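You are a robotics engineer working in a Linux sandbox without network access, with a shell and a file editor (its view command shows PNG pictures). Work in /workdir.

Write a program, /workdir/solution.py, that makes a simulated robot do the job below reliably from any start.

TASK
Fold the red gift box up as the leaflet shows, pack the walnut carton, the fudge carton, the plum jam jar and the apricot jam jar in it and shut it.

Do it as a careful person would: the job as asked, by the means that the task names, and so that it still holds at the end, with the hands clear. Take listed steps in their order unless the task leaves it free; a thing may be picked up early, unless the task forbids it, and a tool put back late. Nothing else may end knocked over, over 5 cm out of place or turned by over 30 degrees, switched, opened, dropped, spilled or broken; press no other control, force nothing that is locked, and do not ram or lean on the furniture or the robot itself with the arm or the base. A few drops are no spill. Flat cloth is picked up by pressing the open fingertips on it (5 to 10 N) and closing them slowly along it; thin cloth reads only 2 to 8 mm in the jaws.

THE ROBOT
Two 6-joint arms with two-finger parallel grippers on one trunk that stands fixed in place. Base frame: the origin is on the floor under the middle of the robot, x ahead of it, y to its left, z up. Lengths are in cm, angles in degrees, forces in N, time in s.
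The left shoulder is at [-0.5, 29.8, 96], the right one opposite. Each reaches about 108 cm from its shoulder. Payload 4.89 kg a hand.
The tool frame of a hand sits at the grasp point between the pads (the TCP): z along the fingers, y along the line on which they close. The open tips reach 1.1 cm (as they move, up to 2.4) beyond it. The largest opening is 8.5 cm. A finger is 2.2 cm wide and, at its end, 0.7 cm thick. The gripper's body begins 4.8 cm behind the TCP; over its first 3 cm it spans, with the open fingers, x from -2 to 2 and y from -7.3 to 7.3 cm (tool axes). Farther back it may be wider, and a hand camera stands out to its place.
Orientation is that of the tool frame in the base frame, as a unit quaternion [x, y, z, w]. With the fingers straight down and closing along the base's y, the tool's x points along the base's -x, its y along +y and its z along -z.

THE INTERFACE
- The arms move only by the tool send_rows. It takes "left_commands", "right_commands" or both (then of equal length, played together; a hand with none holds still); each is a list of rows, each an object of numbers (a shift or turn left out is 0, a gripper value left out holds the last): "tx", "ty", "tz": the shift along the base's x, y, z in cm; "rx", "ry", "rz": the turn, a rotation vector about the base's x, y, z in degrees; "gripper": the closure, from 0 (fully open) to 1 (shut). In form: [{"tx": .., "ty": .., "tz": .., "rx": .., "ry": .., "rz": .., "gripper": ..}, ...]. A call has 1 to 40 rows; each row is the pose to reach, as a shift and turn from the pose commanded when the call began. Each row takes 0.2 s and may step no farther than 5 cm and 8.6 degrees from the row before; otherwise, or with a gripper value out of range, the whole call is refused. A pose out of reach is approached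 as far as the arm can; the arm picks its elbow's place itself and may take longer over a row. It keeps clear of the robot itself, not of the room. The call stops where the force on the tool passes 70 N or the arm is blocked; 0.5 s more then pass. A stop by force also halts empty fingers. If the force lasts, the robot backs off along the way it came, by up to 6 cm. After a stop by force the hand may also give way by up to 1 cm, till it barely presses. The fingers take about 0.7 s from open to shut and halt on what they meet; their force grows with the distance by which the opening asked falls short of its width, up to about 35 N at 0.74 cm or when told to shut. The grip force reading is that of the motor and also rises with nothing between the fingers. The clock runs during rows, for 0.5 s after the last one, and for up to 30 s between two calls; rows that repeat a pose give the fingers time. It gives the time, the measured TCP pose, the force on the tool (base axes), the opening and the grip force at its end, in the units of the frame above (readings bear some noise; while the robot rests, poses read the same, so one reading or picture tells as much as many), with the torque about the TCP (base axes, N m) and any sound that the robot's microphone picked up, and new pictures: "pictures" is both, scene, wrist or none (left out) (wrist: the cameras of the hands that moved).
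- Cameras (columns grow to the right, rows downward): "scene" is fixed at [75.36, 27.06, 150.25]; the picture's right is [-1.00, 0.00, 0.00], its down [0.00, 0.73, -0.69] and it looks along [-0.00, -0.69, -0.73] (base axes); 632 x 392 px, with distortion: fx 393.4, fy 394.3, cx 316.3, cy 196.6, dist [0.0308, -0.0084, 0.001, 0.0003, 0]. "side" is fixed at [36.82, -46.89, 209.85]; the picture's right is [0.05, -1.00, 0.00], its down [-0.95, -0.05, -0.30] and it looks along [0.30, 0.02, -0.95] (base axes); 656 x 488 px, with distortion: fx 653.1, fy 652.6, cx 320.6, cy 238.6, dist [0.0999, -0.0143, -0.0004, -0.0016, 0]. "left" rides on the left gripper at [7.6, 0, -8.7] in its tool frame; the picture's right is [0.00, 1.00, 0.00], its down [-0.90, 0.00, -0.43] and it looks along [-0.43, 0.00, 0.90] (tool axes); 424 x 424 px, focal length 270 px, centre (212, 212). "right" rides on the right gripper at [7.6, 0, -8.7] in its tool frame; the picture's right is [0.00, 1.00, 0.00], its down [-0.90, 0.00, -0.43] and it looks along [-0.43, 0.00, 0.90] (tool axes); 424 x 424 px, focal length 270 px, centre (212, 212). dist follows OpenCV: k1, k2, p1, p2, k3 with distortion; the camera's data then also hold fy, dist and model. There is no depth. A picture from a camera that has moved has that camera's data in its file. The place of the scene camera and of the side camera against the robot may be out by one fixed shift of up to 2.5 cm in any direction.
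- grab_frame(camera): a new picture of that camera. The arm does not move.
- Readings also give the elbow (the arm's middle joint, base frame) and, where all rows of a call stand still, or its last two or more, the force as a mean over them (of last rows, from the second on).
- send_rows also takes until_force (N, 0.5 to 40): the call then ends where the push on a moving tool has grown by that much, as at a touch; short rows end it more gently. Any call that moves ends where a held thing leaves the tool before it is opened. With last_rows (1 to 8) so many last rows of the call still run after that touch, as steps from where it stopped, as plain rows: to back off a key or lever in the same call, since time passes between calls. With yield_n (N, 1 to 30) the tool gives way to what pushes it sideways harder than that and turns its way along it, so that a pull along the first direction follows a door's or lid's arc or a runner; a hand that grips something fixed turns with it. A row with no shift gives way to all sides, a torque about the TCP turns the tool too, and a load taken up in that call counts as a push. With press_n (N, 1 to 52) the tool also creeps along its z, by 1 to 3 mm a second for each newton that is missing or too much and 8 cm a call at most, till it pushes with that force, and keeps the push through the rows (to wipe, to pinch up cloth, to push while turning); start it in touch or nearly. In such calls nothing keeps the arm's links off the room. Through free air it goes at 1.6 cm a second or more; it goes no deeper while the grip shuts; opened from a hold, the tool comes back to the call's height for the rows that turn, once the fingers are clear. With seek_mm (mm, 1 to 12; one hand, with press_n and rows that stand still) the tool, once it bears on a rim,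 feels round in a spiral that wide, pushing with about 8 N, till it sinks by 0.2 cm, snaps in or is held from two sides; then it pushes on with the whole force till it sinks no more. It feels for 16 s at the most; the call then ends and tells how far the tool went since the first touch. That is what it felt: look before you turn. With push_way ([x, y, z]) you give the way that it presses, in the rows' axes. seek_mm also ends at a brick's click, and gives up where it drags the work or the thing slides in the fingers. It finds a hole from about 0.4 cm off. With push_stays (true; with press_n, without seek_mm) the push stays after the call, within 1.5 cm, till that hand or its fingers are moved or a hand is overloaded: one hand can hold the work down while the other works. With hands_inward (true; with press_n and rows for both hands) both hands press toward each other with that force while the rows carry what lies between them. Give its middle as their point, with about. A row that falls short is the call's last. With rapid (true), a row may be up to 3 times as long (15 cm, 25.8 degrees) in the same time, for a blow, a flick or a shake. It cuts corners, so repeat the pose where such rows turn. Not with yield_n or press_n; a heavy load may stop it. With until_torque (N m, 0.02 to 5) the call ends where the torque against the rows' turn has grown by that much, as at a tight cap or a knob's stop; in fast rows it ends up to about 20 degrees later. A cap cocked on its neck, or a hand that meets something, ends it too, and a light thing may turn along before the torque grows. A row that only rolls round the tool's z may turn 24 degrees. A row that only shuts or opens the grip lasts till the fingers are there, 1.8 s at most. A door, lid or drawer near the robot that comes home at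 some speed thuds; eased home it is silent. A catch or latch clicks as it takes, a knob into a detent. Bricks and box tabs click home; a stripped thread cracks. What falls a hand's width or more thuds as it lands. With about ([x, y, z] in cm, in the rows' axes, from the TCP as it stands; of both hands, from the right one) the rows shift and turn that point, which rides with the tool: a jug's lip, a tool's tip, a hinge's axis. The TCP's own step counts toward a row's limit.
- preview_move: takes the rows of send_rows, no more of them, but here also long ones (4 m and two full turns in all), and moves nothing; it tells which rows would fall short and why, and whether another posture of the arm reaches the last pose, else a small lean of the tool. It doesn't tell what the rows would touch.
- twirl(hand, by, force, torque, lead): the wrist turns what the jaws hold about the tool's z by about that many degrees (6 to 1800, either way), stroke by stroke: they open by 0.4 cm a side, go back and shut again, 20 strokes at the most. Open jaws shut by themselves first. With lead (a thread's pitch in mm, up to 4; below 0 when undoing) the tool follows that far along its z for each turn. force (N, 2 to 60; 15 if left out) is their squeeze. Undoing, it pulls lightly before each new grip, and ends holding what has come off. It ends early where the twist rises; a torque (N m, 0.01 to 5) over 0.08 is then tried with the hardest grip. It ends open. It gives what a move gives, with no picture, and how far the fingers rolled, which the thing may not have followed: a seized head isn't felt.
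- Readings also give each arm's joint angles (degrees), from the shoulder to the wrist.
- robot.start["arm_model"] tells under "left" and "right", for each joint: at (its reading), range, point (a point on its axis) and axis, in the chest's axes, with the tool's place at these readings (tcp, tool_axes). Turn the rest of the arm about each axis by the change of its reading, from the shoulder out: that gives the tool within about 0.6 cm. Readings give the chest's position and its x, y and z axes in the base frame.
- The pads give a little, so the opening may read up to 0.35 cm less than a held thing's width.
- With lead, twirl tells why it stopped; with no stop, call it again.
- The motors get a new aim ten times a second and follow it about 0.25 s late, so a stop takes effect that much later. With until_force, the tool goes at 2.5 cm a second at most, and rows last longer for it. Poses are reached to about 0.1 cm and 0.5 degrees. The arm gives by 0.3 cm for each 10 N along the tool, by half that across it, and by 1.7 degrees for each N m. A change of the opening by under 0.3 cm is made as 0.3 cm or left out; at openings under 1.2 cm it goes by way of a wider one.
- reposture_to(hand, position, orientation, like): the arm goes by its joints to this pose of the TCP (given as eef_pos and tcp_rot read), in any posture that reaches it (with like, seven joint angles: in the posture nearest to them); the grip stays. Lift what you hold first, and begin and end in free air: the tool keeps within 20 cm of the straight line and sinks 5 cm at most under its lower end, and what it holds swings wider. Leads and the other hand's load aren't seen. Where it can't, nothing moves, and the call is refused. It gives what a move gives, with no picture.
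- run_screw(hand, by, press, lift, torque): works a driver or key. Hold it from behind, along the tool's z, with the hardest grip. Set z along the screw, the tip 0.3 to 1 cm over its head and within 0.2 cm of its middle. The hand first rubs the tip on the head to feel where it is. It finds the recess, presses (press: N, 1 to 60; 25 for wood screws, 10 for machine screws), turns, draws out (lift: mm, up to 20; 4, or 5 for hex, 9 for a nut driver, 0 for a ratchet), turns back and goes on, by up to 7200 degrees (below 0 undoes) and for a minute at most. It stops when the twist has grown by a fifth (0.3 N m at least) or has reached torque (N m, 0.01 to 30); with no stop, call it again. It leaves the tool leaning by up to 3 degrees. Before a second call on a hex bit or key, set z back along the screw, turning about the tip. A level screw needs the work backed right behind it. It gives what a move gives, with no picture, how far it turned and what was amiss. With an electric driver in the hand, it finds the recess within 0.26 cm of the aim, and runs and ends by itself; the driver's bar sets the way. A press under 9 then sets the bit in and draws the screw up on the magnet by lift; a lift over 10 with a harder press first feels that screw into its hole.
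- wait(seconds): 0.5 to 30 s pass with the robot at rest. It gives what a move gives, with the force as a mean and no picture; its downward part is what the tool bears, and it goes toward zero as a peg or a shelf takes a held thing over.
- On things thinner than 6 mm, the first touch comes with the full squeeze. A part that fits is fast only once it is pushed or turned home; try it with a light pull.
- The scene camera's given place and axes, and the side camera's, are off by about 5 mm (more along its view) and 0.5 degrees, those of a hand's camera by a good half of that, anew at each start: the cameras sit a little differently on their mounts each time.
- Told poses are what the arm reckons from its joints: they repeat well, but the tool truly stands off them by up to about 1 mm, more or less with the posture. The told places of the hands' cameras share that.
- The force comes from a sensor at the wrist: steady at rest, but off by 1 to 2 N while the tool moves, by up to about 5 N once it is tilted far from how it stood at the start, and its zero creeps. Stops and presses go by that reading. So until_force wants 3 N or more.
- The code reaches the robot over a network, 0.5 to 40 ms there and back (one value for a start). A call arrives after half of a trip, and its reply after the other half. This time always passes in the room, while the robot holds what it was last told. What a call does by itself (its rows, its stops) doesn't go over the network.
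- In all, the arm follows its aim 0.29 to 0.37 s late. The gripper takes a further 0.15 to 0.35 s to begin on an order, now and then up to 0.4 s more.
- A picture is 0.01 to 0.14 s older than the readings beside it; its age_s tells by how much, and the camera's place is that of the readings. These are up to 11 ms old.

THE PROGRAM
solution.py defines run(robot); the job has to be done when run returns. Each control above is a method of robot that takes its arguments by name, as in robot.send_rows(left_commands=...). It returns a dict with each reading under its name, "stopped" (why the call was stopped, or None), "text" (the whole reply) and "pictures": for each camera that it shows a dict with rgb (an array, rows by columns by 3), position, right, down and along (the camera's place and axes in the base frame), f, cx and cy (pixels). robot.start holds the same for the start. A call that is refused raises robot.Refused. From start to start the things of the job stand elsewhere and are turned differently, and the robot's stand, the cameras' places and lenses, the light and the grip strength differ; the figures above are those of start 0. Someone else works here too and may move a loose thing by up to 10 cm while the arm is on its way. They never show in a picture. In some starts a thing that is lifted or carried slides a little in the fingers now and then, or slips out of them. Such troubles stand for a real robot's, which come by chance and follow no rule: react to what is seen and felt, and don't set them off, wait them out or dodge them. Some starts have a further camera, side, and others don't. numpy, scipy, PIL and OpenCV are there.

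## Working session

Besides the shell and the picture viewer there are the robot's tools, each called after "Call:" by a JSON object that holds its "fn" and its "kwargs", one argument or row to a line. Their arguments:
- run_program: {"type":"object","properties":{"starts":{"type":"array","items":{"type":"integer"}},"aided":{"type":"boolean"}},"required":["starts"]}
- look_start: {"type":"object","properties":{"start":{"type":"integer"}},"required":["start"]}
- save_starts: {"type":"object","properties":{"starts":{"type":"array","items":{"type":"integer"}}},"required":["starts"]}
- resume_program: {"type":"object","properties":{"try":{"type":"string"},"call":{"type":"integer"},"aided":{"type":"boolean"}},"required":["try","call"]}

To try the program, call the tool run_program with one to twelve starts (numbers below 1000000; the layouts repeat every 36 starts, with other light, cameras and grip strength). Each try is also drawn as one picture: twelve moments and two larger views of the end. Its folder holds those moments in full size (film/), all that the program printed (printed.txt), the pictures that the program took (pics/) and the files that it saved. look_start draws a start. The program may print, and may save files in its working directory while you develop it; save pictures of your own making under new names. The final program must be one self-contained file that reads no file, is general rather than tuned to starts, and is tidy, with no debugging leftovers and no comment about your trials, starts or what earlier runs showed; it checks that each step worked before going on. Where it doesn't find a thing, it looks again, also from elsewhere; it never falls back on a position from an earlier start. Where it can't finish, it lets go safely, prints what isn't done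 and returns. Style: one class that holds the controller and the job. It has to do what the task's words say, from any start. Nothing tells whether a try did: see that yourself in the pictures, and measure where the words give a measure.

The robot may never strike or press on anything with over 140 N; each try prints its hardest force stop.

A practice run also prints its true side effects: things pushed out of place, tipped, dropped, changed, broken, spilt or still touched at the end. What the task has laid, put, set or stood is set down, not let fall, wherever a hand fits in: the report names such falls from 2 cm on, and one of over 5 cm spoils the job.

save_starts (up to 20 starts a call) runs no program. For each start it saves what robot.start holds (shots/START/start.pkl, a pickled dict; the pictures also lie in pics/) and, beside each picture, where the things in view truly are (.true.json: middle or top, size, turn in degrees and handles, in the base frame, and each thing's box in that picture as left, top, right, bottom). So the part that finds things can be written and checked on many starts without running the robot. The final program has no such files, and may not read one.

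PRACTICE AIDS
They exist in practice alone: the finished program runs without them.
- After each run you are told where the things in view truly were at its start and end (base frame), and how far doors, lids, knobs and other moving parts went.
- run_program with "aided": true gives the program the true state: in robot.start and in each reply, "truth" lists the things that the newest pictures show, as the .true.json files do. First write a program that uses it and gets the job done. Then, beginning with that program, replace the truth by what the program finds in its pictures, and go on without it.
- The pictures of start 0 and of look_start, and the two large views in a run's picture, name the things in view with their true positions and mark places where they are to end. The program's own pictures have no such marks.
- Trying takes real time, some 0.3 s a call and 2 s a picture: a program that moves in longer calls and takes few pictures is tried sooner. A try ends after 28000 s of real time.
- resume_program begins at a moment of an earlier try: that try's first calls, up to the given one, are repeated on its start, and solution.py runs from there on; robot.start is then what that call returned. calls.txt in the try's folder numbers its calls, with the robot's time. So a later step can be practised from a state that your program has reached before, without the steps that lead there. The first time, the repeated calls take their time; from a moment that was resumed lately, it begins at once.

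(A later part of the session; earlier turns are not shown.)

```bash
cd /workdir; cat src/d_job.py
```

```text
    # ------------------------------------------------------------ trying and checking

    def ensure(self, what, action, done, tries=4):
        """Does an action till its check holds; after trouble it lets go and looks at the box anew."""
        trouble = 'the check failed'
        for _ in range(tries):
            if done():
                return
            try:
                action()
            except RuntimeError as error:
                trouble = error
                self.let_go()
                self.inspect({name: self.box[name] for name in FLAPS if name not in self.locked})
        if not done():
            raise RuntimeError(f'could not {what}: {trouble}')

    def let_go(self):
        """Opens both hands a little and takes them up and apart."""
        self.carrying = False
        for hand in sorted(HANDS, key=lambda h: (h in self.pressing, -self.pose(h)[0][2])):
            try:
                self.grip(hand, min(self.gap(hand) + 1.5, OPEN))
                self.lift_off(hand, 28)
                self.stand_by(hand)
            except RuntimeError:
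                continue

    # ------------------------------------------------------------ moving the goods

    def grasp_pose(self, name, place, lean, floor=0.0):
        """The tool at goods that lie at (x, y, yaw), leaning about the line on which the jaws close."""
        axes = turn(Z, place[2]) @ turn(Y, -lean) @ DOWN
        tips = vec(*place[:2], TABLE + floor + (0.9 if 'carton' in name else 2.8))
        return tips - tip_length(4.3) * axes[:, 2], axes

    def least_lean(self, name):
        """How far the right hand has to lean to reach one of the goods."""
        place = self.goods[name]
        if 'jar' in name:
            place[2] = math.degrees(math.atan2(place[1] + 42, place[0])) if place[1] > -42 else 0
        for lean in (20, 27, 34, 41):
            position, axes = self.grasp_pose(name, place + (1, 0, 0), lean)
            if self.can_reach(RIGHT, (position + 12 * Z, axes), (position, axes)):
                return lean
        raise RuntimeError(f'the {name} is out of reach')

    def holds(self, name):
        return abs(self.gap(RIGHT) - GOODS[name][2][1]) < 0.45

    def pick(self, name, height):
        """Looks at one of the goods from close by, takes it and returns the tool's lean."""
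        for _ in range(6):
            if self.is_inside(name):
                raise RuntimeError(f'the {name} lies in the box')
            lean, before = self.least_lean(name), self.goods[name].copy()
            position, axes = self.grasp_pose(name, before, lean)
            self.travel(RIGHT, position + 8 * Z - 3 * axes[:, 2], axes, OPEN, height)
            if not self.spot(name, [self.snap(RIGHT)]):
                self.search(name)
                continue
            if np.linalg.norm(self.goods[name][:2] - before[:2]) > 1.5:
                continue
            if 'jar' in name:
                self.goods[name][2] = before[2]
            position, axes = self.grasp_pose(name, self.goods[name], lean)
            self.reach({RIGHT: (position + 3.5 * Z, axes, 7.2)})
            if not self.move(RIGHT, (position,), until_force=6):
                self.grip(RIGHT, SHUT)
                if self.holds(name):
                    self.carrying = True
                    return lean
            self.grip(RIGHT, 7.2)
        raise RuntimeError(f'the {name} could not be gripped')

    def headroom(self, name, start, end):
        """How high a load has to be carried to clear the other goods between two places."""
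        way = [start[:2] + (end[:2] - start[:2]) * k for k in np.linspace(0, 1, 30)]
        return 1.2 + max([GOODS[other][2][2] for other, place in self.goods.items()
                          if other != name and np.linalg.norm(way - place[:2], axis=1).min() < 8] + [CARD])

    def carry(self, name, *way):
        self.move(RIGHT, *way, STILL, step=2.5, twist=6.0)
        if not self.holds(name):
            raise RuntimeError(f'the {name} slipped out of the fingers')

    def set_down(self, name, position, gap):
        """Lowers the load till it stands, and lets go of it."""
        self.carrying = False
        self.move(RIGHT, (position - 0.6 * Z,), until_force=4, step=0.4)
        if not self.holds(name):
            raise RuntimeError(f'the {name} slipped out of the fingers')
        self.grip(RIGHT, gap)
        self.lift_off(RIGHT, 10)

    def put_aside(self, name):
        lean = self.pick(name, 14)
        start = self.goods[name]
        others = [place[:2] for other, place in self.goods.items() if other != name]
        free = [spot for spot in SHELF if all(np.linalg.norm(spot - place) > 8.4 for place in others)]
        spot = min(free, key=lambda s: self.headroom(name, start, s))
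        lift = self.headroom(name, start, spot) * Z
        position, axes = self.grasp_pose(name, vec(*spot, 0), lean)
        self.carry(name, (self.aims[RIGHT][0] + lift,), (position + lift, axes), (position + 1.2 * Z,))
        self.set_down(name, position, 7.2)
        self.goods[name] = vec(*spot, 0)

    def in_the_way(self, name):
        x, y, _ = self.goods[name]
        return y > -66 and (x < 81 or y > -47.5)

    def clear_work_place(self):
        for name in reversed(GOODS):
            self.ensure(f'put the {name} aside', lambda: self.put_aside(name), lambda: not self.in_the_way(name))

    # ------------------------------------------------------------ creasing the blank

    def off_place(self, place=WORK_PLACE):
        return math.hypot(self.box['x'] - place['x'], self.box['y'] - place['y'])

    def in_place(self, place):
        return self.off_place(place) < 1.5 and abs(self.box['yaw'] - place['yaw']) < 5

    def slide_blank(self):
        """Draws the blank toward the work place under the open fingertips, which slip a little on it."""
        shift = vec(WORK_PLACE['x'] + 3.5 - self.box['x'], WORK_PLACE['y'] - self.box['y'], 0)
        stroke = shift * min(1.4, 10 / np.linalg.norm(shift))
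        start = self.at(1, 0, CARD + tip_length(OPEN) + 0.4) - stroke * 0.15
        self.travel(RIGHT, start, self.box_axes() @ DOWN, OPEN)
        self.press_down(RIGHT, 8, rows=5)
        self.move(RIGHT, (self.aims[RIGHT][0] + stroke,), step=0.8, press_n=8, push_way=[0, 0, -1])
        self.lift_off(RIGHT)
        self.box.update(x=self.box['x'] + 0.65 * stroke[0], y=self.box['y'] + 0.65 * stroke[1])
        self.inspect(eyes={RIGHT: (-6, -6, 40)})

    def hold(self, hand, u, v, tilt=25, gap=4.3, force=42):
        """Presses the blank on the table, the hand leaning to its own side, and keeps the push."""
        side = SIDE[hand]
        axes = turn(Z, side * max(side * self.box['yaw'], 0)) @ turn(X, -tilt * side) @ turn(Z, -90 * side) @ DOWN
        tips = self.at(u, v * side, CARD + 0.4 + FINGER * math.sin(math.radians(tilt)))
        self.travel(hand, tips - tip_length(gap) * axes[:, 2], axes, gap, 19)
        self.hold_down(hand, force)

    def pry(self, hand, flap, u, v, radius, end, dwell=0):
        """Lifts a flat flap by the friction of a finger's side on its edge, then pushes it on from below."""
        outward = self.box_axes() @ vec(*PANELS[flap][2], 0)
        edge = self.at(u, v, TIP)
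        self.travel(hand, edge + (FINGER + 0.5) * outward, tool_axes(-Z, np.cross(outward, Z)), SHUT)
        flat = bool(self.box[flap] < 8)
        if flat and not self.bear_on(hand, -outward, 14, 1.6):
            raise RuntimeError(f'the edge of the {flap} was not felt')
        start = self.aims[hand][0] if flat else edge + (FINGER - 0.2) * outward

        def arc(angle, bite):
            along, up = (radius - bite) * heading(angle)
            return start + (along - radius) * outward + up * Z

        lift = [(4, 0.05), (10, 0.1), (17, 0.17), (24, 0.22), (30, 0.27), (30, 0.27), (30, -0.8), (12, -0.8), (1, -0.8)]
        push = [(1, -0.8), (1, 0.1), (1, 0.1), (8, 0.2), (16, 0.25), (24, 0.3), (32, 0.3)]
        way = [arc(*point) for point in lift * flat + push]
        way += list(np.linspace(way[-1], arc(end, 0.3 if end < 60 else 1.2), 2 if end < 60 else 5)[1:])
        self.move(hand, *[(point,) for point in way])
        if dwell:
            self.dwell(dwell)
        self.move(hand, (way[-1] + (1.5 if end < 60 else 4.5) * outward,))
        self.lift_off(hand)

    def lift_front_wall(self):
        self.hold(LEFT, 5, 3.5, tilt=30)
        self.pry(RIGHT, 'front wall', -12.7, 3.5, 6.55, 102, dwell=1)
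        self.lift_off(LEFT)
        self.inspect({'front wall': 55})

    def front_pinch(self, angle, v):
        tips, panel = self.on_panel('front wall', -10.0, v, {'front wall': angle})
        axes = tool_axes(panel[:, 0], -panel[:, 2])
        return tips - TIP * axes[:, 2], axes

    def take_front_wall(self, v):
        """Pinches the front wall with the right hand and stands it up."""
        now = max(self.box['front wall'], 45)
        position, axes = self.front_pinch(now, v)
        self.travel(RIGHT, position - 4 * axes[:, 2], axes, 4.3, 18)
        self.move(RIGHT, (position,), STILL)
        self.grip(RIGHT, SHUT)
        if not 0.12 < self.gap(RIGHT) < 0.7:
            raise RuntimeError('the front wall is not between the fingers')
        self.move(RIGHT, *[self.front_pinch(a, v) for a in np.linspace(now, 88, 5)[1:]])

    def square_up(self):
        """Takes the blank to the work place by its front wall and sets that crease."""
        self.stand_by(LEFT)
        self.take_front_wall(-3)
        self.box.update(WORK_PLACE)
        self.move(RIGHT, self.front_pinch(90, -3), step=1.5, twist=3.0)
        self.move(RIGHT, *[self.front_pinch(a, -3) for a in (97, 105)])
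        self.dwell(7)
        self.move(RIGHT, *[self.front_pinch(a, -3) for a in (90, 80, 70, 60)])
        self.grip(RIGHT, 3.4)
        self.back_off(RIGHT, 4)
        self.inspect({'front wall': 60})

    def lift_inner_wall(self, hand):
        self.hold(OTHER[hand], 0.5, 3.5)
        self.pry(hand, f'{hand} inner wall', 0, 23.45 * SIDE[hand], 6.33, 45)
        self.lift_off(OTHER[hand])
        self.inspect({f'{hand} inner wall': 15})

    def fold_back_ear(self, hand):
        self.hold(OTHER[hand], 8.6, 3, tilt=30)
        self.pry(hand, f'{hand} back ear', 8.6, 15.15 * SIDE[hand], 5.65, 102, dwell=6)
        self.lift_off(OTHER[hand])
        self.inspect({f'{hand} back ear': 62})

    def fold_front_ear(self, hand):
        """Sweeps a fingertip from outside round the ear, which stands off the table with the front wall."""
        self.hold(OTHER[hand], 1, 3.5)
        way = [self.at(u, v * SIDE[hand], 3.6 + TIP)
               for u, v in ((-12.5, 13.5), (-7, 13.5), (-4.5, 12.5), (-3.5, 11), (-3.5, 10.1), (-3.5, 14))]
        self.travel(hand, way[0], self.box_axes() @ turn(Z, -45 * SIDE[hand]) @ DOWN, SHUT)
        self.move(hand, *[(point,) for point in way[1:-1]], step=1.5)
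        self.dwell(6)
        self.move(hand, (way[-1],))
        self.lift_off(hand)
        self.lift_off(OTHER[hand])
        self.inspect({f'{hand} front ear': 59})

    def draw_back_wall(self, hand, angles, gap, radius, lean=0.0, inset=0.0, run_up=0.0):
        """Draws the back wall up with a fingertip that sweeps along the upper edge of its ear."""
        way = []
        for angle in np.linspace(*angles, int((angles[1] - angles[0]) / 8)):
            forward, up = heading(np.interp(angle, [60, 110], [0, lean]))
            fingers, closing = vec(up, 0, -forward), vec(forward, 0, up)
            u, w = vec(6.15, HALF) + radius * heading(angle)
            v = (10.75 - np.interp(angle, [65, 105], [0, inset])) * SIDE[hand]
            place = vec(u, v, w) - tip_length(gap) * fingers + (-gap / 2 if gap else 0.47) * closing
            way.append((self.at(*place), self.box_axes() @ tool_axes(fingers, closing * SIDE[hand])))
        self.travel(hand, way[0][0] + run_up * self.box_axes() @ X, way[0][1], gap, 16)
        self.move(hand, *way, step=0.6)

    def crease_back_wall(self):
        self.hold(LEFT, -1.5, 2, gap=0.8, force=40)
        self.draw_back_wall(RIGHT, (10 + min(self.box['back wall'], 35), 112), SHUT, 6.35, lean=20, run_up=1.0)
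        self.dwell(8)
        self.move(RIGHT, (self.aims[RIGHT][0] + vec(-1, -1, 4),))
        self.move(RIGHT, (self.aims[RIGHT][0] + vec(-2, -6, 6),))
        self.lift_off(LEFT, 19)
        self.inspect({'back wall': 38})

    def side_pose(self, hand, slope, tips, gap, u=0.0):
        """The tool pointing inward and down across a side wall; tips is (outward, up)."""
        axes = self.box_axes() @ turn(X, -SIDE[hand] * (90 - slope)) @ DOWN
        return self.at(u, tips[0] * SIDE[hand], tips[1]) - tip_length(gap) * axes[:, 2], axes, gap

    def side_wall_point(self, outer, rim, inner, depth):
        """(outward, up) of a point on the inner wall, given the three creases of a side."""
        return vec(9.8, HALF) + 6.63 * heading(outer) + 0.69 * heading(outer + rim) + depth * heading(outer + rim + inner)

    def crease_outer_wall(self, hand):
        """Gets a finger under the lifted inner wall, takes it loosely and leads the whole side upright."""
        def scoop(v, w):
            return self.side_pose(hand, 45, vec(v, w) + 2.15 * heading(135), 4.3)

        def lead(angle, gap=1.3):
            tips = self.side_wall_point(angle, 7, 17, 3) + 0.6 * heading(angle + 100)
            return self.side_pose(hand, np.interp(angle, [23, 100], [45, 100]), tips, gap)

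        self.hold(OTHER[hand], -1.2, 2.5, tilt=25 if hand == RIGHT else 12, gap=0.8, force=40)
        now = self.box[f'{hand} outer wall']
        if now < 8:
            now = 23
            tips = self.side_wall_point(now, 5, 17, 3)
            self.travel(hand, *scoop(24, 0.55))
            self.move(hand, scoop(22, 0.55), scoop(21.2, 1.5), self.side_pose(hand, 45, tips, 4.3), step=1.5)
        else:
            position, axes, gap = lead(now, 4.3)
            self.travel(hand, position - 5 * axes[:, 2], axes, gap, 22)
            self.move(hand, (position,), step=1.5)
        self.move(hand, (None, None, 1.3), STILL, STILL)
        self.move(hand, *[lead(a) for a in np.linspace(now + 7, 103, 8)])
        self.dwell(9)
        self.move(hand, lead(85), lead(72), lead(60), (None, None, 3.0))
        self.back_off(hand, 5)
        self.rise(hand, 20)
        self.lift_off(OTHER[hand], 20)
        self.inspect({f'{hand} outer wall': 53})

    def crease(self, flap, least, action, *args):
        self.ensure(f'crease the {flap}', lambda: action(*args), lambda: self.box[flap] > least)

    def crease_blank(self):
        """Brings the blank to the work place and bends each crease, so that the walls go up together."""
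        self.ensure('draw the blank closer', self.slide_blank, lambda: self.off_place() < 5.8, 6)
        self.crease('front wall', 35, self.lift_front_wall)
        self.ensure('square up the blank', self.square_up, lambda: self.in_place(WORK_PLACE) and self.box['front wall'] > 42)
        for hand in HANDS:
            self.crease(f'{hand} inner wall', 9, self.lift_inner_wall, hand)
< truncated lines 299-301 >
...ll', 28, self.crease_back_wall)
        for hand in (RIGHT, LEFT):
            self.crease(f'{hand} outer wall', 46, self.crease_outer_wall, hand)

    # ------------------------------------------------------------ making the tray

    def stand_walls_up(self):
        """Stands front and back wall up; the left hand ends pressing on their two left ears.

        It then spreads its fingers, for walls that lean inward would block the side wall's rim."""
        self.take_front_wall(-5.5)
        self.draw_back_wall(LEFT, (self.box['back wall'] + 7, 116), 7.0, 6.55, inset=1.25)
        self.hold_down(LEFT, 28)
        self.grip(RIGHT, 2.5)
        self.rise(RIGHT, 20)
        self.hold_down(LEFT, 20)
        self.hold_down(LEFT, 20, gap=8.0)
        self.box.update({'front wall': 87, 'back wall': 87})
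        self.box.update({f'{hand} {ear} ear': 84 for hand in HANDS for ear in ('front', 'back')})

    def book_pose(self, hand, outer, rim, inner, depth):
        """The jaws astride a side wall's rim, one tip on the outer wall and one on the inner."""
        inside = self.side_wall_point(outer, rim, inner, depth) + HALF * heading(outer + rim + inner - 90)
        outside = vec(9.8, HALF) + 5.2 * heading(outer) + HALF * heading(outer - 90)
        across = inside - outside
        slope, gap = math.degrees(math.atan2(across[1], across[0])) % 360 - 90, np.linalg.norm(across)
        if slope < 25:
            slope, gap = 25, 5.3
        elif slope > 90:
            slope, gap = 90, -across[0]
        return self.side_pose(hand, slope, inside - gap / 2 * heading(slope + 90), gap, u=0.8)

    def roll_side(self, hand):
        """Lifts a side wall from below and shuts it over its ears like a book, the rim's crease first."""
        self.inspect({f'{hand} outer wall': 40}, {hand: BLANK_EYES[hand]})
        if self.box[f'{hand} outer wall'] < 25:
            raise RuntimeError(f'the ears have pushed the {hand} wall down')
        way = [self.side_pose(hand, 35, tips, SHUT, u=0.8) for tips in ((23, 3.8), (19.5, 3.8), (16.5, 6.3))]
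        way += [self.book_pose(hand, *creases) for creases in (
            (55, 3, 17, 1.8), (75, 3, 17, 1.6), (90, 5, 17, 1.5), (91, 25, 20, 1.5), (91, 50, 20, 1.7),
            (91, 72, 22, 2.0), (91, 88, 25, 2.5), (91, 88, 32, 4.0), (91, 88, 42, 5.0), (91, 88, 52, 5.3),
            (91, 68, 82, 5.5), (91, 74, 90, 5.3), (91, 78, 96, 5.0))]
        self.travel(hand, *way[0], 18)
        self.box.update({f'{hand} outer wall': 60, f'{hand} rim': 45, f'{hand} inner wall': 50})
        self.move(hand, *way[1:], step=1.0, twist=5.0)

    def wall_pose(self, hand, u, w, lean):
        """The jaws astride a finished side wall."""
        axes = self.box_axes() @ turn(Y, -lean) @ DOWN
        return self.at(u, 9.47 * SIDE[hand], w) - TIP * axes[:, 2], axes

    def lock_side(self, hand):
        """Squeezes a side wall shut, eases the grip and presses its rim with the palm till both tabs click."""
        self.heard = ''
        for _ in range(3):
            self.move(hand, self.wall_pose(hand, 2, 2.7, 35))
            self.grip(hand, SHUT)
            self.grip(hand, 0.85)
            for force in (15, 30, 45):
                self.press_down(hand, force)
                if self.heard.count('click') >= 2:
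                    self.press_down(hand, 30, rows=35)
                    self.grip(hand, SHUT)
                    self.locked.update({name: 90.0 for name in TRAY if name.startswith(hand)})
                    self.box.update(self.locked)
                    return
            self.grip(hand, 1.6)
            self.move(hand, self.wall_pose(hand, 0, 3.0, 10))
        raise RuntimeError(f'the tabs of the {hand} wall did not click')

    def take_right_wall(self):
        position, axes = self.wall_pose(RIGHT, -1, 4.5, 20)
        self.travel(RIGHT, position + 4 * Z, axes, 3.6, 22)
        if self.move(RIGHT, (position,), until_force=6):
            raise RuntimeError('the fingers met the rim')
        self.grip(RIGHT, SHUT)
        if not 0.5 < self.gap(RIGHT) < 1.4:
            raise RuntimeError('the right wall is not between the fingers')

    def slide_tray(self, place):
        """Takes the tray by its right wall to a place and keeps hold of it."""
        self.take_right_wall()
        self.box.update(place)
        self.move(RIGHT, self.wall_pose(RIGHT, -1, 4.5, 20), STILL, step=1.0, twist=3.0)

    def close_right_side(self):
        self.crease_blank()
        self.stand_walls_up()
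        self.roll_side(RIGHT)
        self.lock_side(RIGHT)
        self.lift_off(LEFT, 20)

    def close_left_side(self):
        if self.gap(RIGHT) > 1.4:
            self.slide_tray(WORK_PLACE)
        self.roll_side(LEFT)
        self.lock_side(LEFT)
        for hand in HANDS:
            self.grip(hand, 2.1)
            self.lift_off(hand, 20)

    def make_tray(self):
        self.ensure('lock the right wall', self.close_right_side, lambda: 'right rim' in self.locked)
        self.ensure('lock the left wall', self.close_left_side, lambda: 'left rim' in self.locked)
        self.locked = dict.fromkeys(TRAY, 90.0)
        self.inspect(eyes=TRAY_EYES)

    def move_tray(self):
        self.slide_tray(TRAY_PLACE)
        self.grip(RIGHT, 2.6)
        self.lift_off(RIGHT, 20)
        self.inspect()

    def place_tray(self):
        self.ensure('bring the box to its place', self.move_tray, lambda: self.in_place(TRAY_PLACE))

    # ------------------------------------------------------------ packing

    def in_box(self, name):
        """(u, v) of one of the goods."""
        return (self.box_axes().T @ (vec(*self.goods[name][:2], TABLE) - self.at(0, 0, 0)))[:2]

    def is_inside(self, name):
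        u, v = self.in_box(name)
        return bool(self.locked) and abs(u) < 6 and abs(v) < 9

    def is_packed(self, name):
        u, v = self.in_box(name)
        return abs(u) < 4.2 and abs(v - PACKED_AT[name][1]) < (0.7 if 'carton' in name else 6)

    def lift_in(self, name, u, v):
        """Carries one of the goods low over the table, then over the right wall, and sets it down in the box."""
        if self.least_lean(name) > 20:
            self.put_aside(name)
        gate = self.at(-2, -24, 0)
        self.travel(RIGHT, gate + 16 * Z, self.box_axes() @ turn(Y, -20) @ DOWN, OPEN, 22)
        lean = self.pick(name, 14)
        lift = self.headroom(name, self.goods[name], gate) * Z
        outside, axes = self.grasp_pose(name, vec(*gate[:2], self.box['yaw']), lean)
        place = vec(*self.at(u, v, 0)[:2], self.box['yaw'])
        inside, _ = self.grasp_pose(name, place, lean, CARD)
        self.carry(name, (self.aims[RIGHT][0] + lift,), (outside + lift, axes))
        self.carry(name, (outside + 9 * Z,), (inside + 9 * Z,))
        if self.move(RIGHT, (inside + 1.5 * Z,), until_force=8):
            self.rise(RIGHT, 10)
            raise RuntimeError(f'the {name} met something on the way into the box')
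        self.set_down(name, inside, GOODS[name][2][1] + 0.9)
        self.goods[name] = place

    def push_to_wall(self, name):
        """Slides a carton to its side wall, where the open hand has no room."""
        (u, v), goal = self.in_box(name), PACKED_AT[name][1]
        side, axes = np.sign(goal), self.box_axes() @ turn(Y, -20) @ DOWN

        def tips(across, w):
            return self.at(u, across, w) - TIP * axes[:, 2], axes, SHUT

        behind = np.clip(v - 3.5 * side, -2.4, 2.4)
        self.travel(RIGHT, *tips(behind, 6), 10)
        if self.move(RIGHT, tips(behind, 1.3), until_force=6):
            raise RuntimeError(f'there is no room behind the {name}')
        self.move(RIGHT, tips(goal - 3.1 * side, 1.3), tips(side, 1.3), tips(side, 8), step=1.5)

    def find_packed(self, name):
        """Looks for one of the goods in the box and, if it isn't there, on the table."""
        self.move(RIGHT, (self.at(-5, 0, 16),))
        for eye in ((-7, 0, 34), (-5, 6, 32), (-5, -6, 32)):
            if self.spot(name, self.inspect(eyes={RIGHT: eye}), CARD):
                return
        self.search(name)

    def put_in(self, name):
        u, v = PACKED_AT[name]
        if not self.is_inside(name):
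            self.lift_in(name, u, np.clip(v, -2.3, 2.3))
        if 'carton' in name:
            self.push_to_wall(name)
        self.find_packed(name)

    def pack(self):
        for name in GOODS:
            self.place_tray()
            self.stand_by(LEFT)
            self.ensure(f'pack the {name}', lambda: self.put_in(name), lambda: self.is_packed(name), 6)

    # ------------------------------------------------------------ shutting

    def crease_tuck(self):
        """Bends the tuck flap forward with the end of the shut fingers on its upper edge."""
        def on_edge(angle, sink=0.0):
            axes = self.box_axes() @ turn(Y, -0.24 * angle) @ DOWN
            return self.on_panel('tuck', 30.7, -3, {'tuck': angle})[0] - (TIP - sink) * axes[:, 2], axes

        now = self.box['tuck']
        position, axes = on_edge(now)
        self.travel(RIGHT, position + Z, axes, SHUT, 29)
        if not self.move(RIGHT, (position - 0.6 * Z,), until_force=3, step=0.4):
            raise RuntimeError('the edge of the tuck flap was not felt')
        self.move(RIGHT, *[on_edge(now + a, sink) for a, sink in ((8, 0.25), (16, 0.25), (24, 0.2), (32, 0.1))], step=0.6)
        self.move(RIGHT, *[on_edge(a) for a in np.linspace(min(now + 40, 104), 104, 9)])
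        self.dwell(7)
        self.move(RIGHT, on_edge(90), on_edge(75), on_edge(60), on_edge(60, -4))
        self.inspect({'tuck': 61})

    def wing_pose(self, hand, wing, lid, back=0.0):
        """The tool at a wing's front corner, slanted so that it passes under the tuck flap."""
        tips, panel = self.on_panel(f'{hand} wing', 20.0, 12.2 * SIDE[hand], {f'{hand} wing': wing, 'lid': lid})
        axes = tool_axes(-panel @ vec(*heading(33 * SIDE[hand]), 0), -SIDE[hand] * panel[:, 2])
        return tips - (TIP + back) * axes[:, 2], axes

    def start_wings(self):
        """Folds both wings in and lowers the lid by them till they are between the side walls."""
        lid = self.box['lid']
        wings = {hand: self.box[f'{hand} wing'] if lid < 10 else 76 for hand in HANDS}
        for hand in HANDS:
            self.travel(hand, *self.wing_pose(hand, wings[hand], lid, 5), 4.3, 28)
        self.play({hand: [self.wing_pose(hand, wings[hand], lid), STILL] for hand in HANDS})
        self.play({hand: [(None, None, SHUT)] for hand in HANDS})
        if not all(0.12 < self.gap(hand) < 0.7 for hand in HANDS):
            raise RuntimeError('a wing is not between the fingers')
        self.play({hand: [self.wing_pose(hand, a, lid) for a in np.linspace(wings[hand], 96, 13)] for hand in HANDS})
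        if self.play({hand: [self.wing_pose(hand, 96, a) for a in np.linspace(lid, 50, 13)] for hand in HANDS},
                     until_force=15):
            raise RuntimeError('the wings caught on the side walls')
        self.dwell(7)
        self.play({hand: [(None, None, 2.6), STILL, self.wing_pose(hand, 96, 50, 4)] for hand in HANDS})
        for hand in HANDS:
            position, axes = self.aims[hand]
            aside = self.box_axes() @ Y * SIDE[hand]
            steeper = turn(self.box_axes() @ Y, 12) @ axes
            self.move(hand, (position + 3 * aside,), (position + 9 * aside + Z, steeper), (position + 12 * aside + 12 * Z,))
        self.inspect({'lid': 26, 'left wing': 82, 'right wing': 82})

    def wings_are_in(self):
        return self.box['lid'] > 17 and all(self.box[f'{hand} wing'] > 68 for hand in HANDS)

    def lid_pose(self, lid, tuck, lean=None, gap=None):
        """The jaws astride the lid's front crease, one tip on the lid and one on the tuck flap."""
        crease = vec(6.15, 6.55 + HALF) + 12 * heading(lid + 90)
        upper = crease - 2.5 * heading(lid + 90) + HALF * heading(lid)
        lower = crease + 3.8 * heading(lid + tuck + 90) + HALF * heading(lid + tuck)
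        if lean is None:
            lean, gap = math.degrees(math.atan2(*(upper - lower)[::-1])), np.linalg.norm(upper - lower)
        forward, up = heading(lean)
        axes = self.box_axes() @ tool_axes(vec(up, 0, -forward), -vec(forward, 0, up))
        u, w = upper - gap / 2 * heading(lean)
        return self.at(u, 0, w) - tip_length(gap) * axes[:, 2], axes, gap

    def hold_tray(self):
        """Both fingertips of the left hand press on the left rim, so that the box can neither slide nor turn."""
        axes = self.box_axes() @ turn(X, -20) @ turn(Z, -90) @ DOWN
        self.travel(LEFT, self.at(-1, 13, 12) - tip_length(7) * axes[:, 2], axes, 7, 22)
        self.reach({LEFT: (self.at(-1, 10.4, 7.1) - tip_length(7) * axes[:, 2], axes)}, step=2.0)
        self.hold_down(LEFT, 40)

    def shut_lid(self):
        """Curls the tuck flap in behind the front wall and presses the lid home."""
        self.hold_tray()
        lid = min(self.box['lid'] - 5, 50)
        self.travel(RIGHT, *self.lid_pose(lid, 60, 0, 8.4), 27)
        lower = [self.lid_pose(a, 60, 0, 8.4) for a in np.linspace(lid, 55, 26)]
        meet = [self.lid_pose(54, 60, 0, gap) for gap in np.repeat(np.linspace(8.4, 5.7, 9), 2)]
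        curl = [self.lid_pose(54, a) for a in (62, 70, 80, 90, 100, 107, 113, 113)]
        enter = [self.lid_pose(*angles) for angles in ((57, 113), (60, 113), (63, 112), (66, 110))]
        press = [self.lid_pose(a, 90, 20, gap) for a, gap in ((66, 5), (67, 6), (68, 7), (75, 7), (82, 7), (90, 7))]
        for way in (lower, meet, curl, enter, press):
            if self.move(RIGHT, *way, twist=3.0, until_force=20):
                raise RuntimeError('the lid caught on the way')
        self.press_down(RIGHT, 12, rows=35)
        self.lift_off(RIGHT, 18)
        self.lift_off(LEFT, 18)
        self.inspect({'lid': 88, 'tuck': 92})

    def shut(self):
        self.place_tray()
        self.crease('tuck', 48, self.crease_tuck)
        self.ensure('fold the wings in', self.start_wings, self.wings_are_in)
        self.ensure('shut the lid', self.shut_lid, lambda: self.box['lid'] > 83)

    # ------------------------------------------------------------ the job

    def run(self):
        steps = [
            ('finding the things', self.survey),
            ('clearing the work place', self.clear_work_place),
            ('folding the box up', self.make_tray),
            ('packing', self.pack),
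            ('shutting the box', self.shut),
        ]
        for index, (_, step) in enumerate(steps):
            try:
                step()
            except (RuntimeError, self.robot.Refused) as error:
                self.let_go()
                print(f'Stopped: {error}. Not done: {", ".join(name for name, _ in steps[index:])}.')
                return
        for hand in HANDS:
            self.stand_by(hand)
        print('The gift box is folded, packed and shut.')


def run(robot):
    GiftBoxPacker(robot).run()
```

```bash
cd /workdir; cat tools/build.py; cat src/z_debug.py; cat tools/sum.py; sed -n 292,306p src/d_job.py; ls runs | tail -20
```

```text
"""build.py [final] | build.py resume RUN CALL 'code'"""
import sys,pickle,py_compile
S=lambda n:open(f'/workdir/src/{n}.py').read()
src=''.join(S(n) for n in('a_head','b_motion','c_vision','d_job'))
import re,ast,builtins,symtable
init=src[src.index('def __init__'):]; init=init[:init.index('\n\n')]
known=set(re.findall(r'    def (\w+)',src))|set(re.findall(r'self\.(\w+) =',init)); used=set(re.findall(r'self\.(\w+)',src))
if used-known: sys.exit(f'UNKNOWN ATTR {used-known}')
if known-used-{'run','__init__'}: print('unused:',{k for k in known-used-{'run','__init__'} if len(re.findall(r'\b'+k+r'\b',src))<2})
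def walk(t):
    yield from (x.get_name() for x in t.get_symbols() if x.is_global() and x.is_referenced())
    for c in t.get_children(): yield from walk(c)
top=symtable.symtable(src,'s','exec'); g={x.get_name() for x in top.get_symbols() if x.is_assigned() or x.is_imported() or x.is_namespace()}
ref=set(walk(top))
if ref-g-set(dir(builtins)): sys.exit(f'UNKNOWN NAME {ref-g-set(dir(builtins))}')
if g-ref-{'run'}: print('unused globals:',g-ref-{'run'})
if sys.argv[1:2]==['resume']:
    st=pickle.load(open(f'/workdir/runs/{sys.argv[2]}/states.pkl','rb')); c=int(sys.argv[3])
    src+=f"\nRESUME={dict(call=c,state=st[max(k for k in st if k<=c)],code=sys.argv[4])!r}\n"
if sys.argv[1:2]!=['final']: src+=S('z_debug')
open('/workdir/solution.py','w').write(src); py_compile.compile('/workdir/solution.py',doraise=True)


import pickle, sys, time, traceback
np.set_printoptions(suppress=True, precision=2, linewidth=200)
_AB = lambda n: 'lid' if n == 'lid' else ''.join(w[0] for w in n.replace('wall top', 'rim').replace('lid wing', 'wing').replace('tuck flap','tuck').split())


class Spy:
    def __init__(s, r):
        s._r = r; s.start = r.start; s.Refused = r.Refused; s.n = 0; s.t = 0; s.truth = {}; s.fresh = {}; s.f = open('log.txt', 'w')
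    def log(s, *a):
        print(f'#{s.n} {s.t:.0f}s', *a, file=s.f, flush=True)
    def peek(s, tag='', cams=('scene', 'side')):
        s.fresh = {}
        for c in cams:
            if c in s.start['pictures'] or c in HANDS or c == 'scene': s.grab_frame(camera=c)
        b = s.fresh.get('red gift box') or s.fresh.get('red gift box inside')
        s.log('PEEK', tag, (b['centre'], b['yaw'] + 90, b.get('tilt')) if b else '', *[f"{_AB(n[13:])}={t['now']:.1f}" for n, t in sorted(s.fresh.items()) if n.startswith('red') and 'now' in t])
    def __getattr__(s, n):
        def f(**k):
            o = getattr(s._r, n)(**k); s.n += 1; s.t = o.get('time', s.t)
            for t in o.get('truth', []) or []:
                s.truth[t['name']] = s.fresh[t['name']] = t
            if n in ('send_rows', 'wait'):
                ex = [l for l in o['text'].split('\n') if l.strip() and not re.match(r'(stops so far|time|left_|right_|chest|left joints|right joints|stopped)', l)]
                hs = [h for h in HANDS if h + '_commands' in k]
                opt = {a: b for a, b in k.items() if 'commands' not in a and a != 'push_way'}
                s.log('  .', opt or '', *[f"{h[0]}[{len(k[h+'_commands'])}] {vec(*o[h+'_eef_pos'])} F{vec(*o[h+'_contact_force']).round(1)} g{o[h+'_finger_gap']}" for h in hs],
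                      *[f"({h[0]}F{vec(*o[h+'_contact_force']).round(0)})" for h in HANDS if h not in hs and np.linalg.norm(o[h+'_contact_force']) > 8],
                      'STOP ' + o['stopped'][:90] if o['stopped'] else '', *['TEXT ' + l[:200] for l in ex])
            if o.get('stopped') and 'left the tool' in o['stopped']: s.log('LEFT-TOOL')
            return o
        return f


def _wrap(name):
    inner = getattr(GiftBoxPacker, name)
    def f(self, *a, **k):
        r = self.robot
        if name not in ('inspect', 'spot', 'fine_fit'):
            r.log('>', name, *[x for x in a if isinstance(x, (str, int, float))])
            r.states[r.n] = pickle.dumps({x: getattr(self, x) for x in vars(self) if x not in ('robot', 'reply', 'aims')}); pickle.dump(r.states, open('states.pkl', 'wb'))
        if name == 'inspect': r.fresh = {}
        try:
            o = inner(self, *a, **k)
        except RuntimeError as e:
            if not getattr(e, 'told', 0):
                r.log('!!', name, e); print(f'#{r.n} !!', name, *[x for x in a if isinstance(x, str)], e); e.told = 1
            raise
        if name == 'fine_fit': r.agree = o[1]; r.fit = o[0]
        if name in ('inspect', 'survey'):
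            T = {_AB(n[13:]): t['now'] for n, t in r.fresh.items() if n.startswith('red') and 'now' in t}; b = r.fresh.get('red gift box')
            r.log('SEE', f'{r.agree:.2f}', vec(*[self.box[x] for x in PLACE]), (b['centre'][:2], b['yaw'] + 90) if b else '',
                  *[f"{_AB(n)}={self.box[n]:.0f}" + (f"/{T[_AB(n)]:.0f}" if _AB(n) in T else '') for n in FLAPS if n not in self.locked and (abs(self.box[n]) > 3 or abs(T.get(_AB(n), 0)) > 3)])
            if name == 'survey': r.log('mounts', self.mounts)
        if name == 'spot':
            t = r.truth.get(a[0]); r.log('SPOT', a[0], o and self.goods[a[0]], (t['centre'], (t['yaw'] + 180) % 180 - 90, t['tilt']) if t else '')
        return o
    setattr(GiftBoxPacker, name, f)


for _n in ('survey inspect spot fine_fit search put_aside pick slide_blank lift_front_wall square_up lift_inner_wall fold_back_ear fold_front_ear '
           'crease_back_wall crease_outer_wall stand_walls_up roll_side lock_side put_in move_tray lift_in push_to_wall crease_tuck start_wings shut_lid let_go '
           'clear_work_place crease_blank make_tray pack shut close_right_side close_left_side').split() + list(globals().get('EXTRA', [])):
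    if hasattr(GiftBoxPacker, _n): _wrap(_n)


def run(robot):
    r = Spy(robot); r.states = {}
    g = GiftBoxPacker(r)
    if 'RESUME' in globals():
        r.n = RESUME['call']; vars(g).update(pickle.loads(RESUME['state'])); exec(RESUME['code'], {**globals(), 'g': g, 'r': r})
    else:
        g.run()
"""sum.py PREFIX : one short block a run"""
import sys,glob,re,collections
for d in sorted(sum([glob.glob(f'/workdir/runs/{a}*') for a in sys.argv[1:]],[])):
    try: L=open(d+'/log.txt').read().split('\n')
    except OSError: print(d,'no log'); continue
    steps=[l.split('> ')[1].split()[0] for l in L if ' > ' in l]; c=collections.Counter(steps)
    norm=dict(lift_inner_wall=2,fold_back_ear=2,fold_front_ear=2,crease_outer_wall=2,roll_side=2,put_in=4,lift_in=4,push_to_wall=2)
    sees=[l for l in L if ' SEE ' in l]; ag=[float(l.split()[3]) for l in sees]
    print('==',d.split('/')[-1],L[-2].split()[:2],'last:',steps[-1:],'extra:',{k:v for k,v in c.items() if v>norm.get(k,1) and k not in('pick','put_aside')},'aside',c['put_aside'],'minagree',min(ag or [0]))
    for l in L:
        if '!!' in l: print('   ',l[:150])
    if sees: print('   ',sees[-1][:170])
    def crease_blank(self):
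        """Brings the blank to the work place and bends each crease, so that the walls go up together."""
        self.ensure('draw the blank closer', self.slide_blank, lambda: self.off_place() < 5.8, 6)
        self.crease('front wall', 35, self.lift_front_wall)
        self.ensure('square up the blank', self.square_up, lambda: self.in_place(WORK_PLACE) and self.box['front wall'] > 42)
        for hand in HANDS:
            self.crease(f'{hand} inner wall', 9, self.lift_inner_wall, hand)
            self.crease(f'{hand} back ear', 52, self.fold_back_ear, hand)
            self.crease(f'{hand} front ear', 50, self.fold_front_ear, hand)
        self.crease('back wall', 28, self.crease_back_wall)
        for hand in (RIGHT, LEFT):
            self.crease(f'{hand} outer wall', 46, self.crease_outer_wall, hand)

    # ------------------------------------------------------------ making the tray

058_start19
058_start27
058_start44
058_start5
059_start44
060_start44
061_start106
061_start117
061_start19
061_start27
061_start44
061_start5
062_start108
062_start109
062_start110
062_start111
062_start112
062_start114
062_start115
062_start118
```

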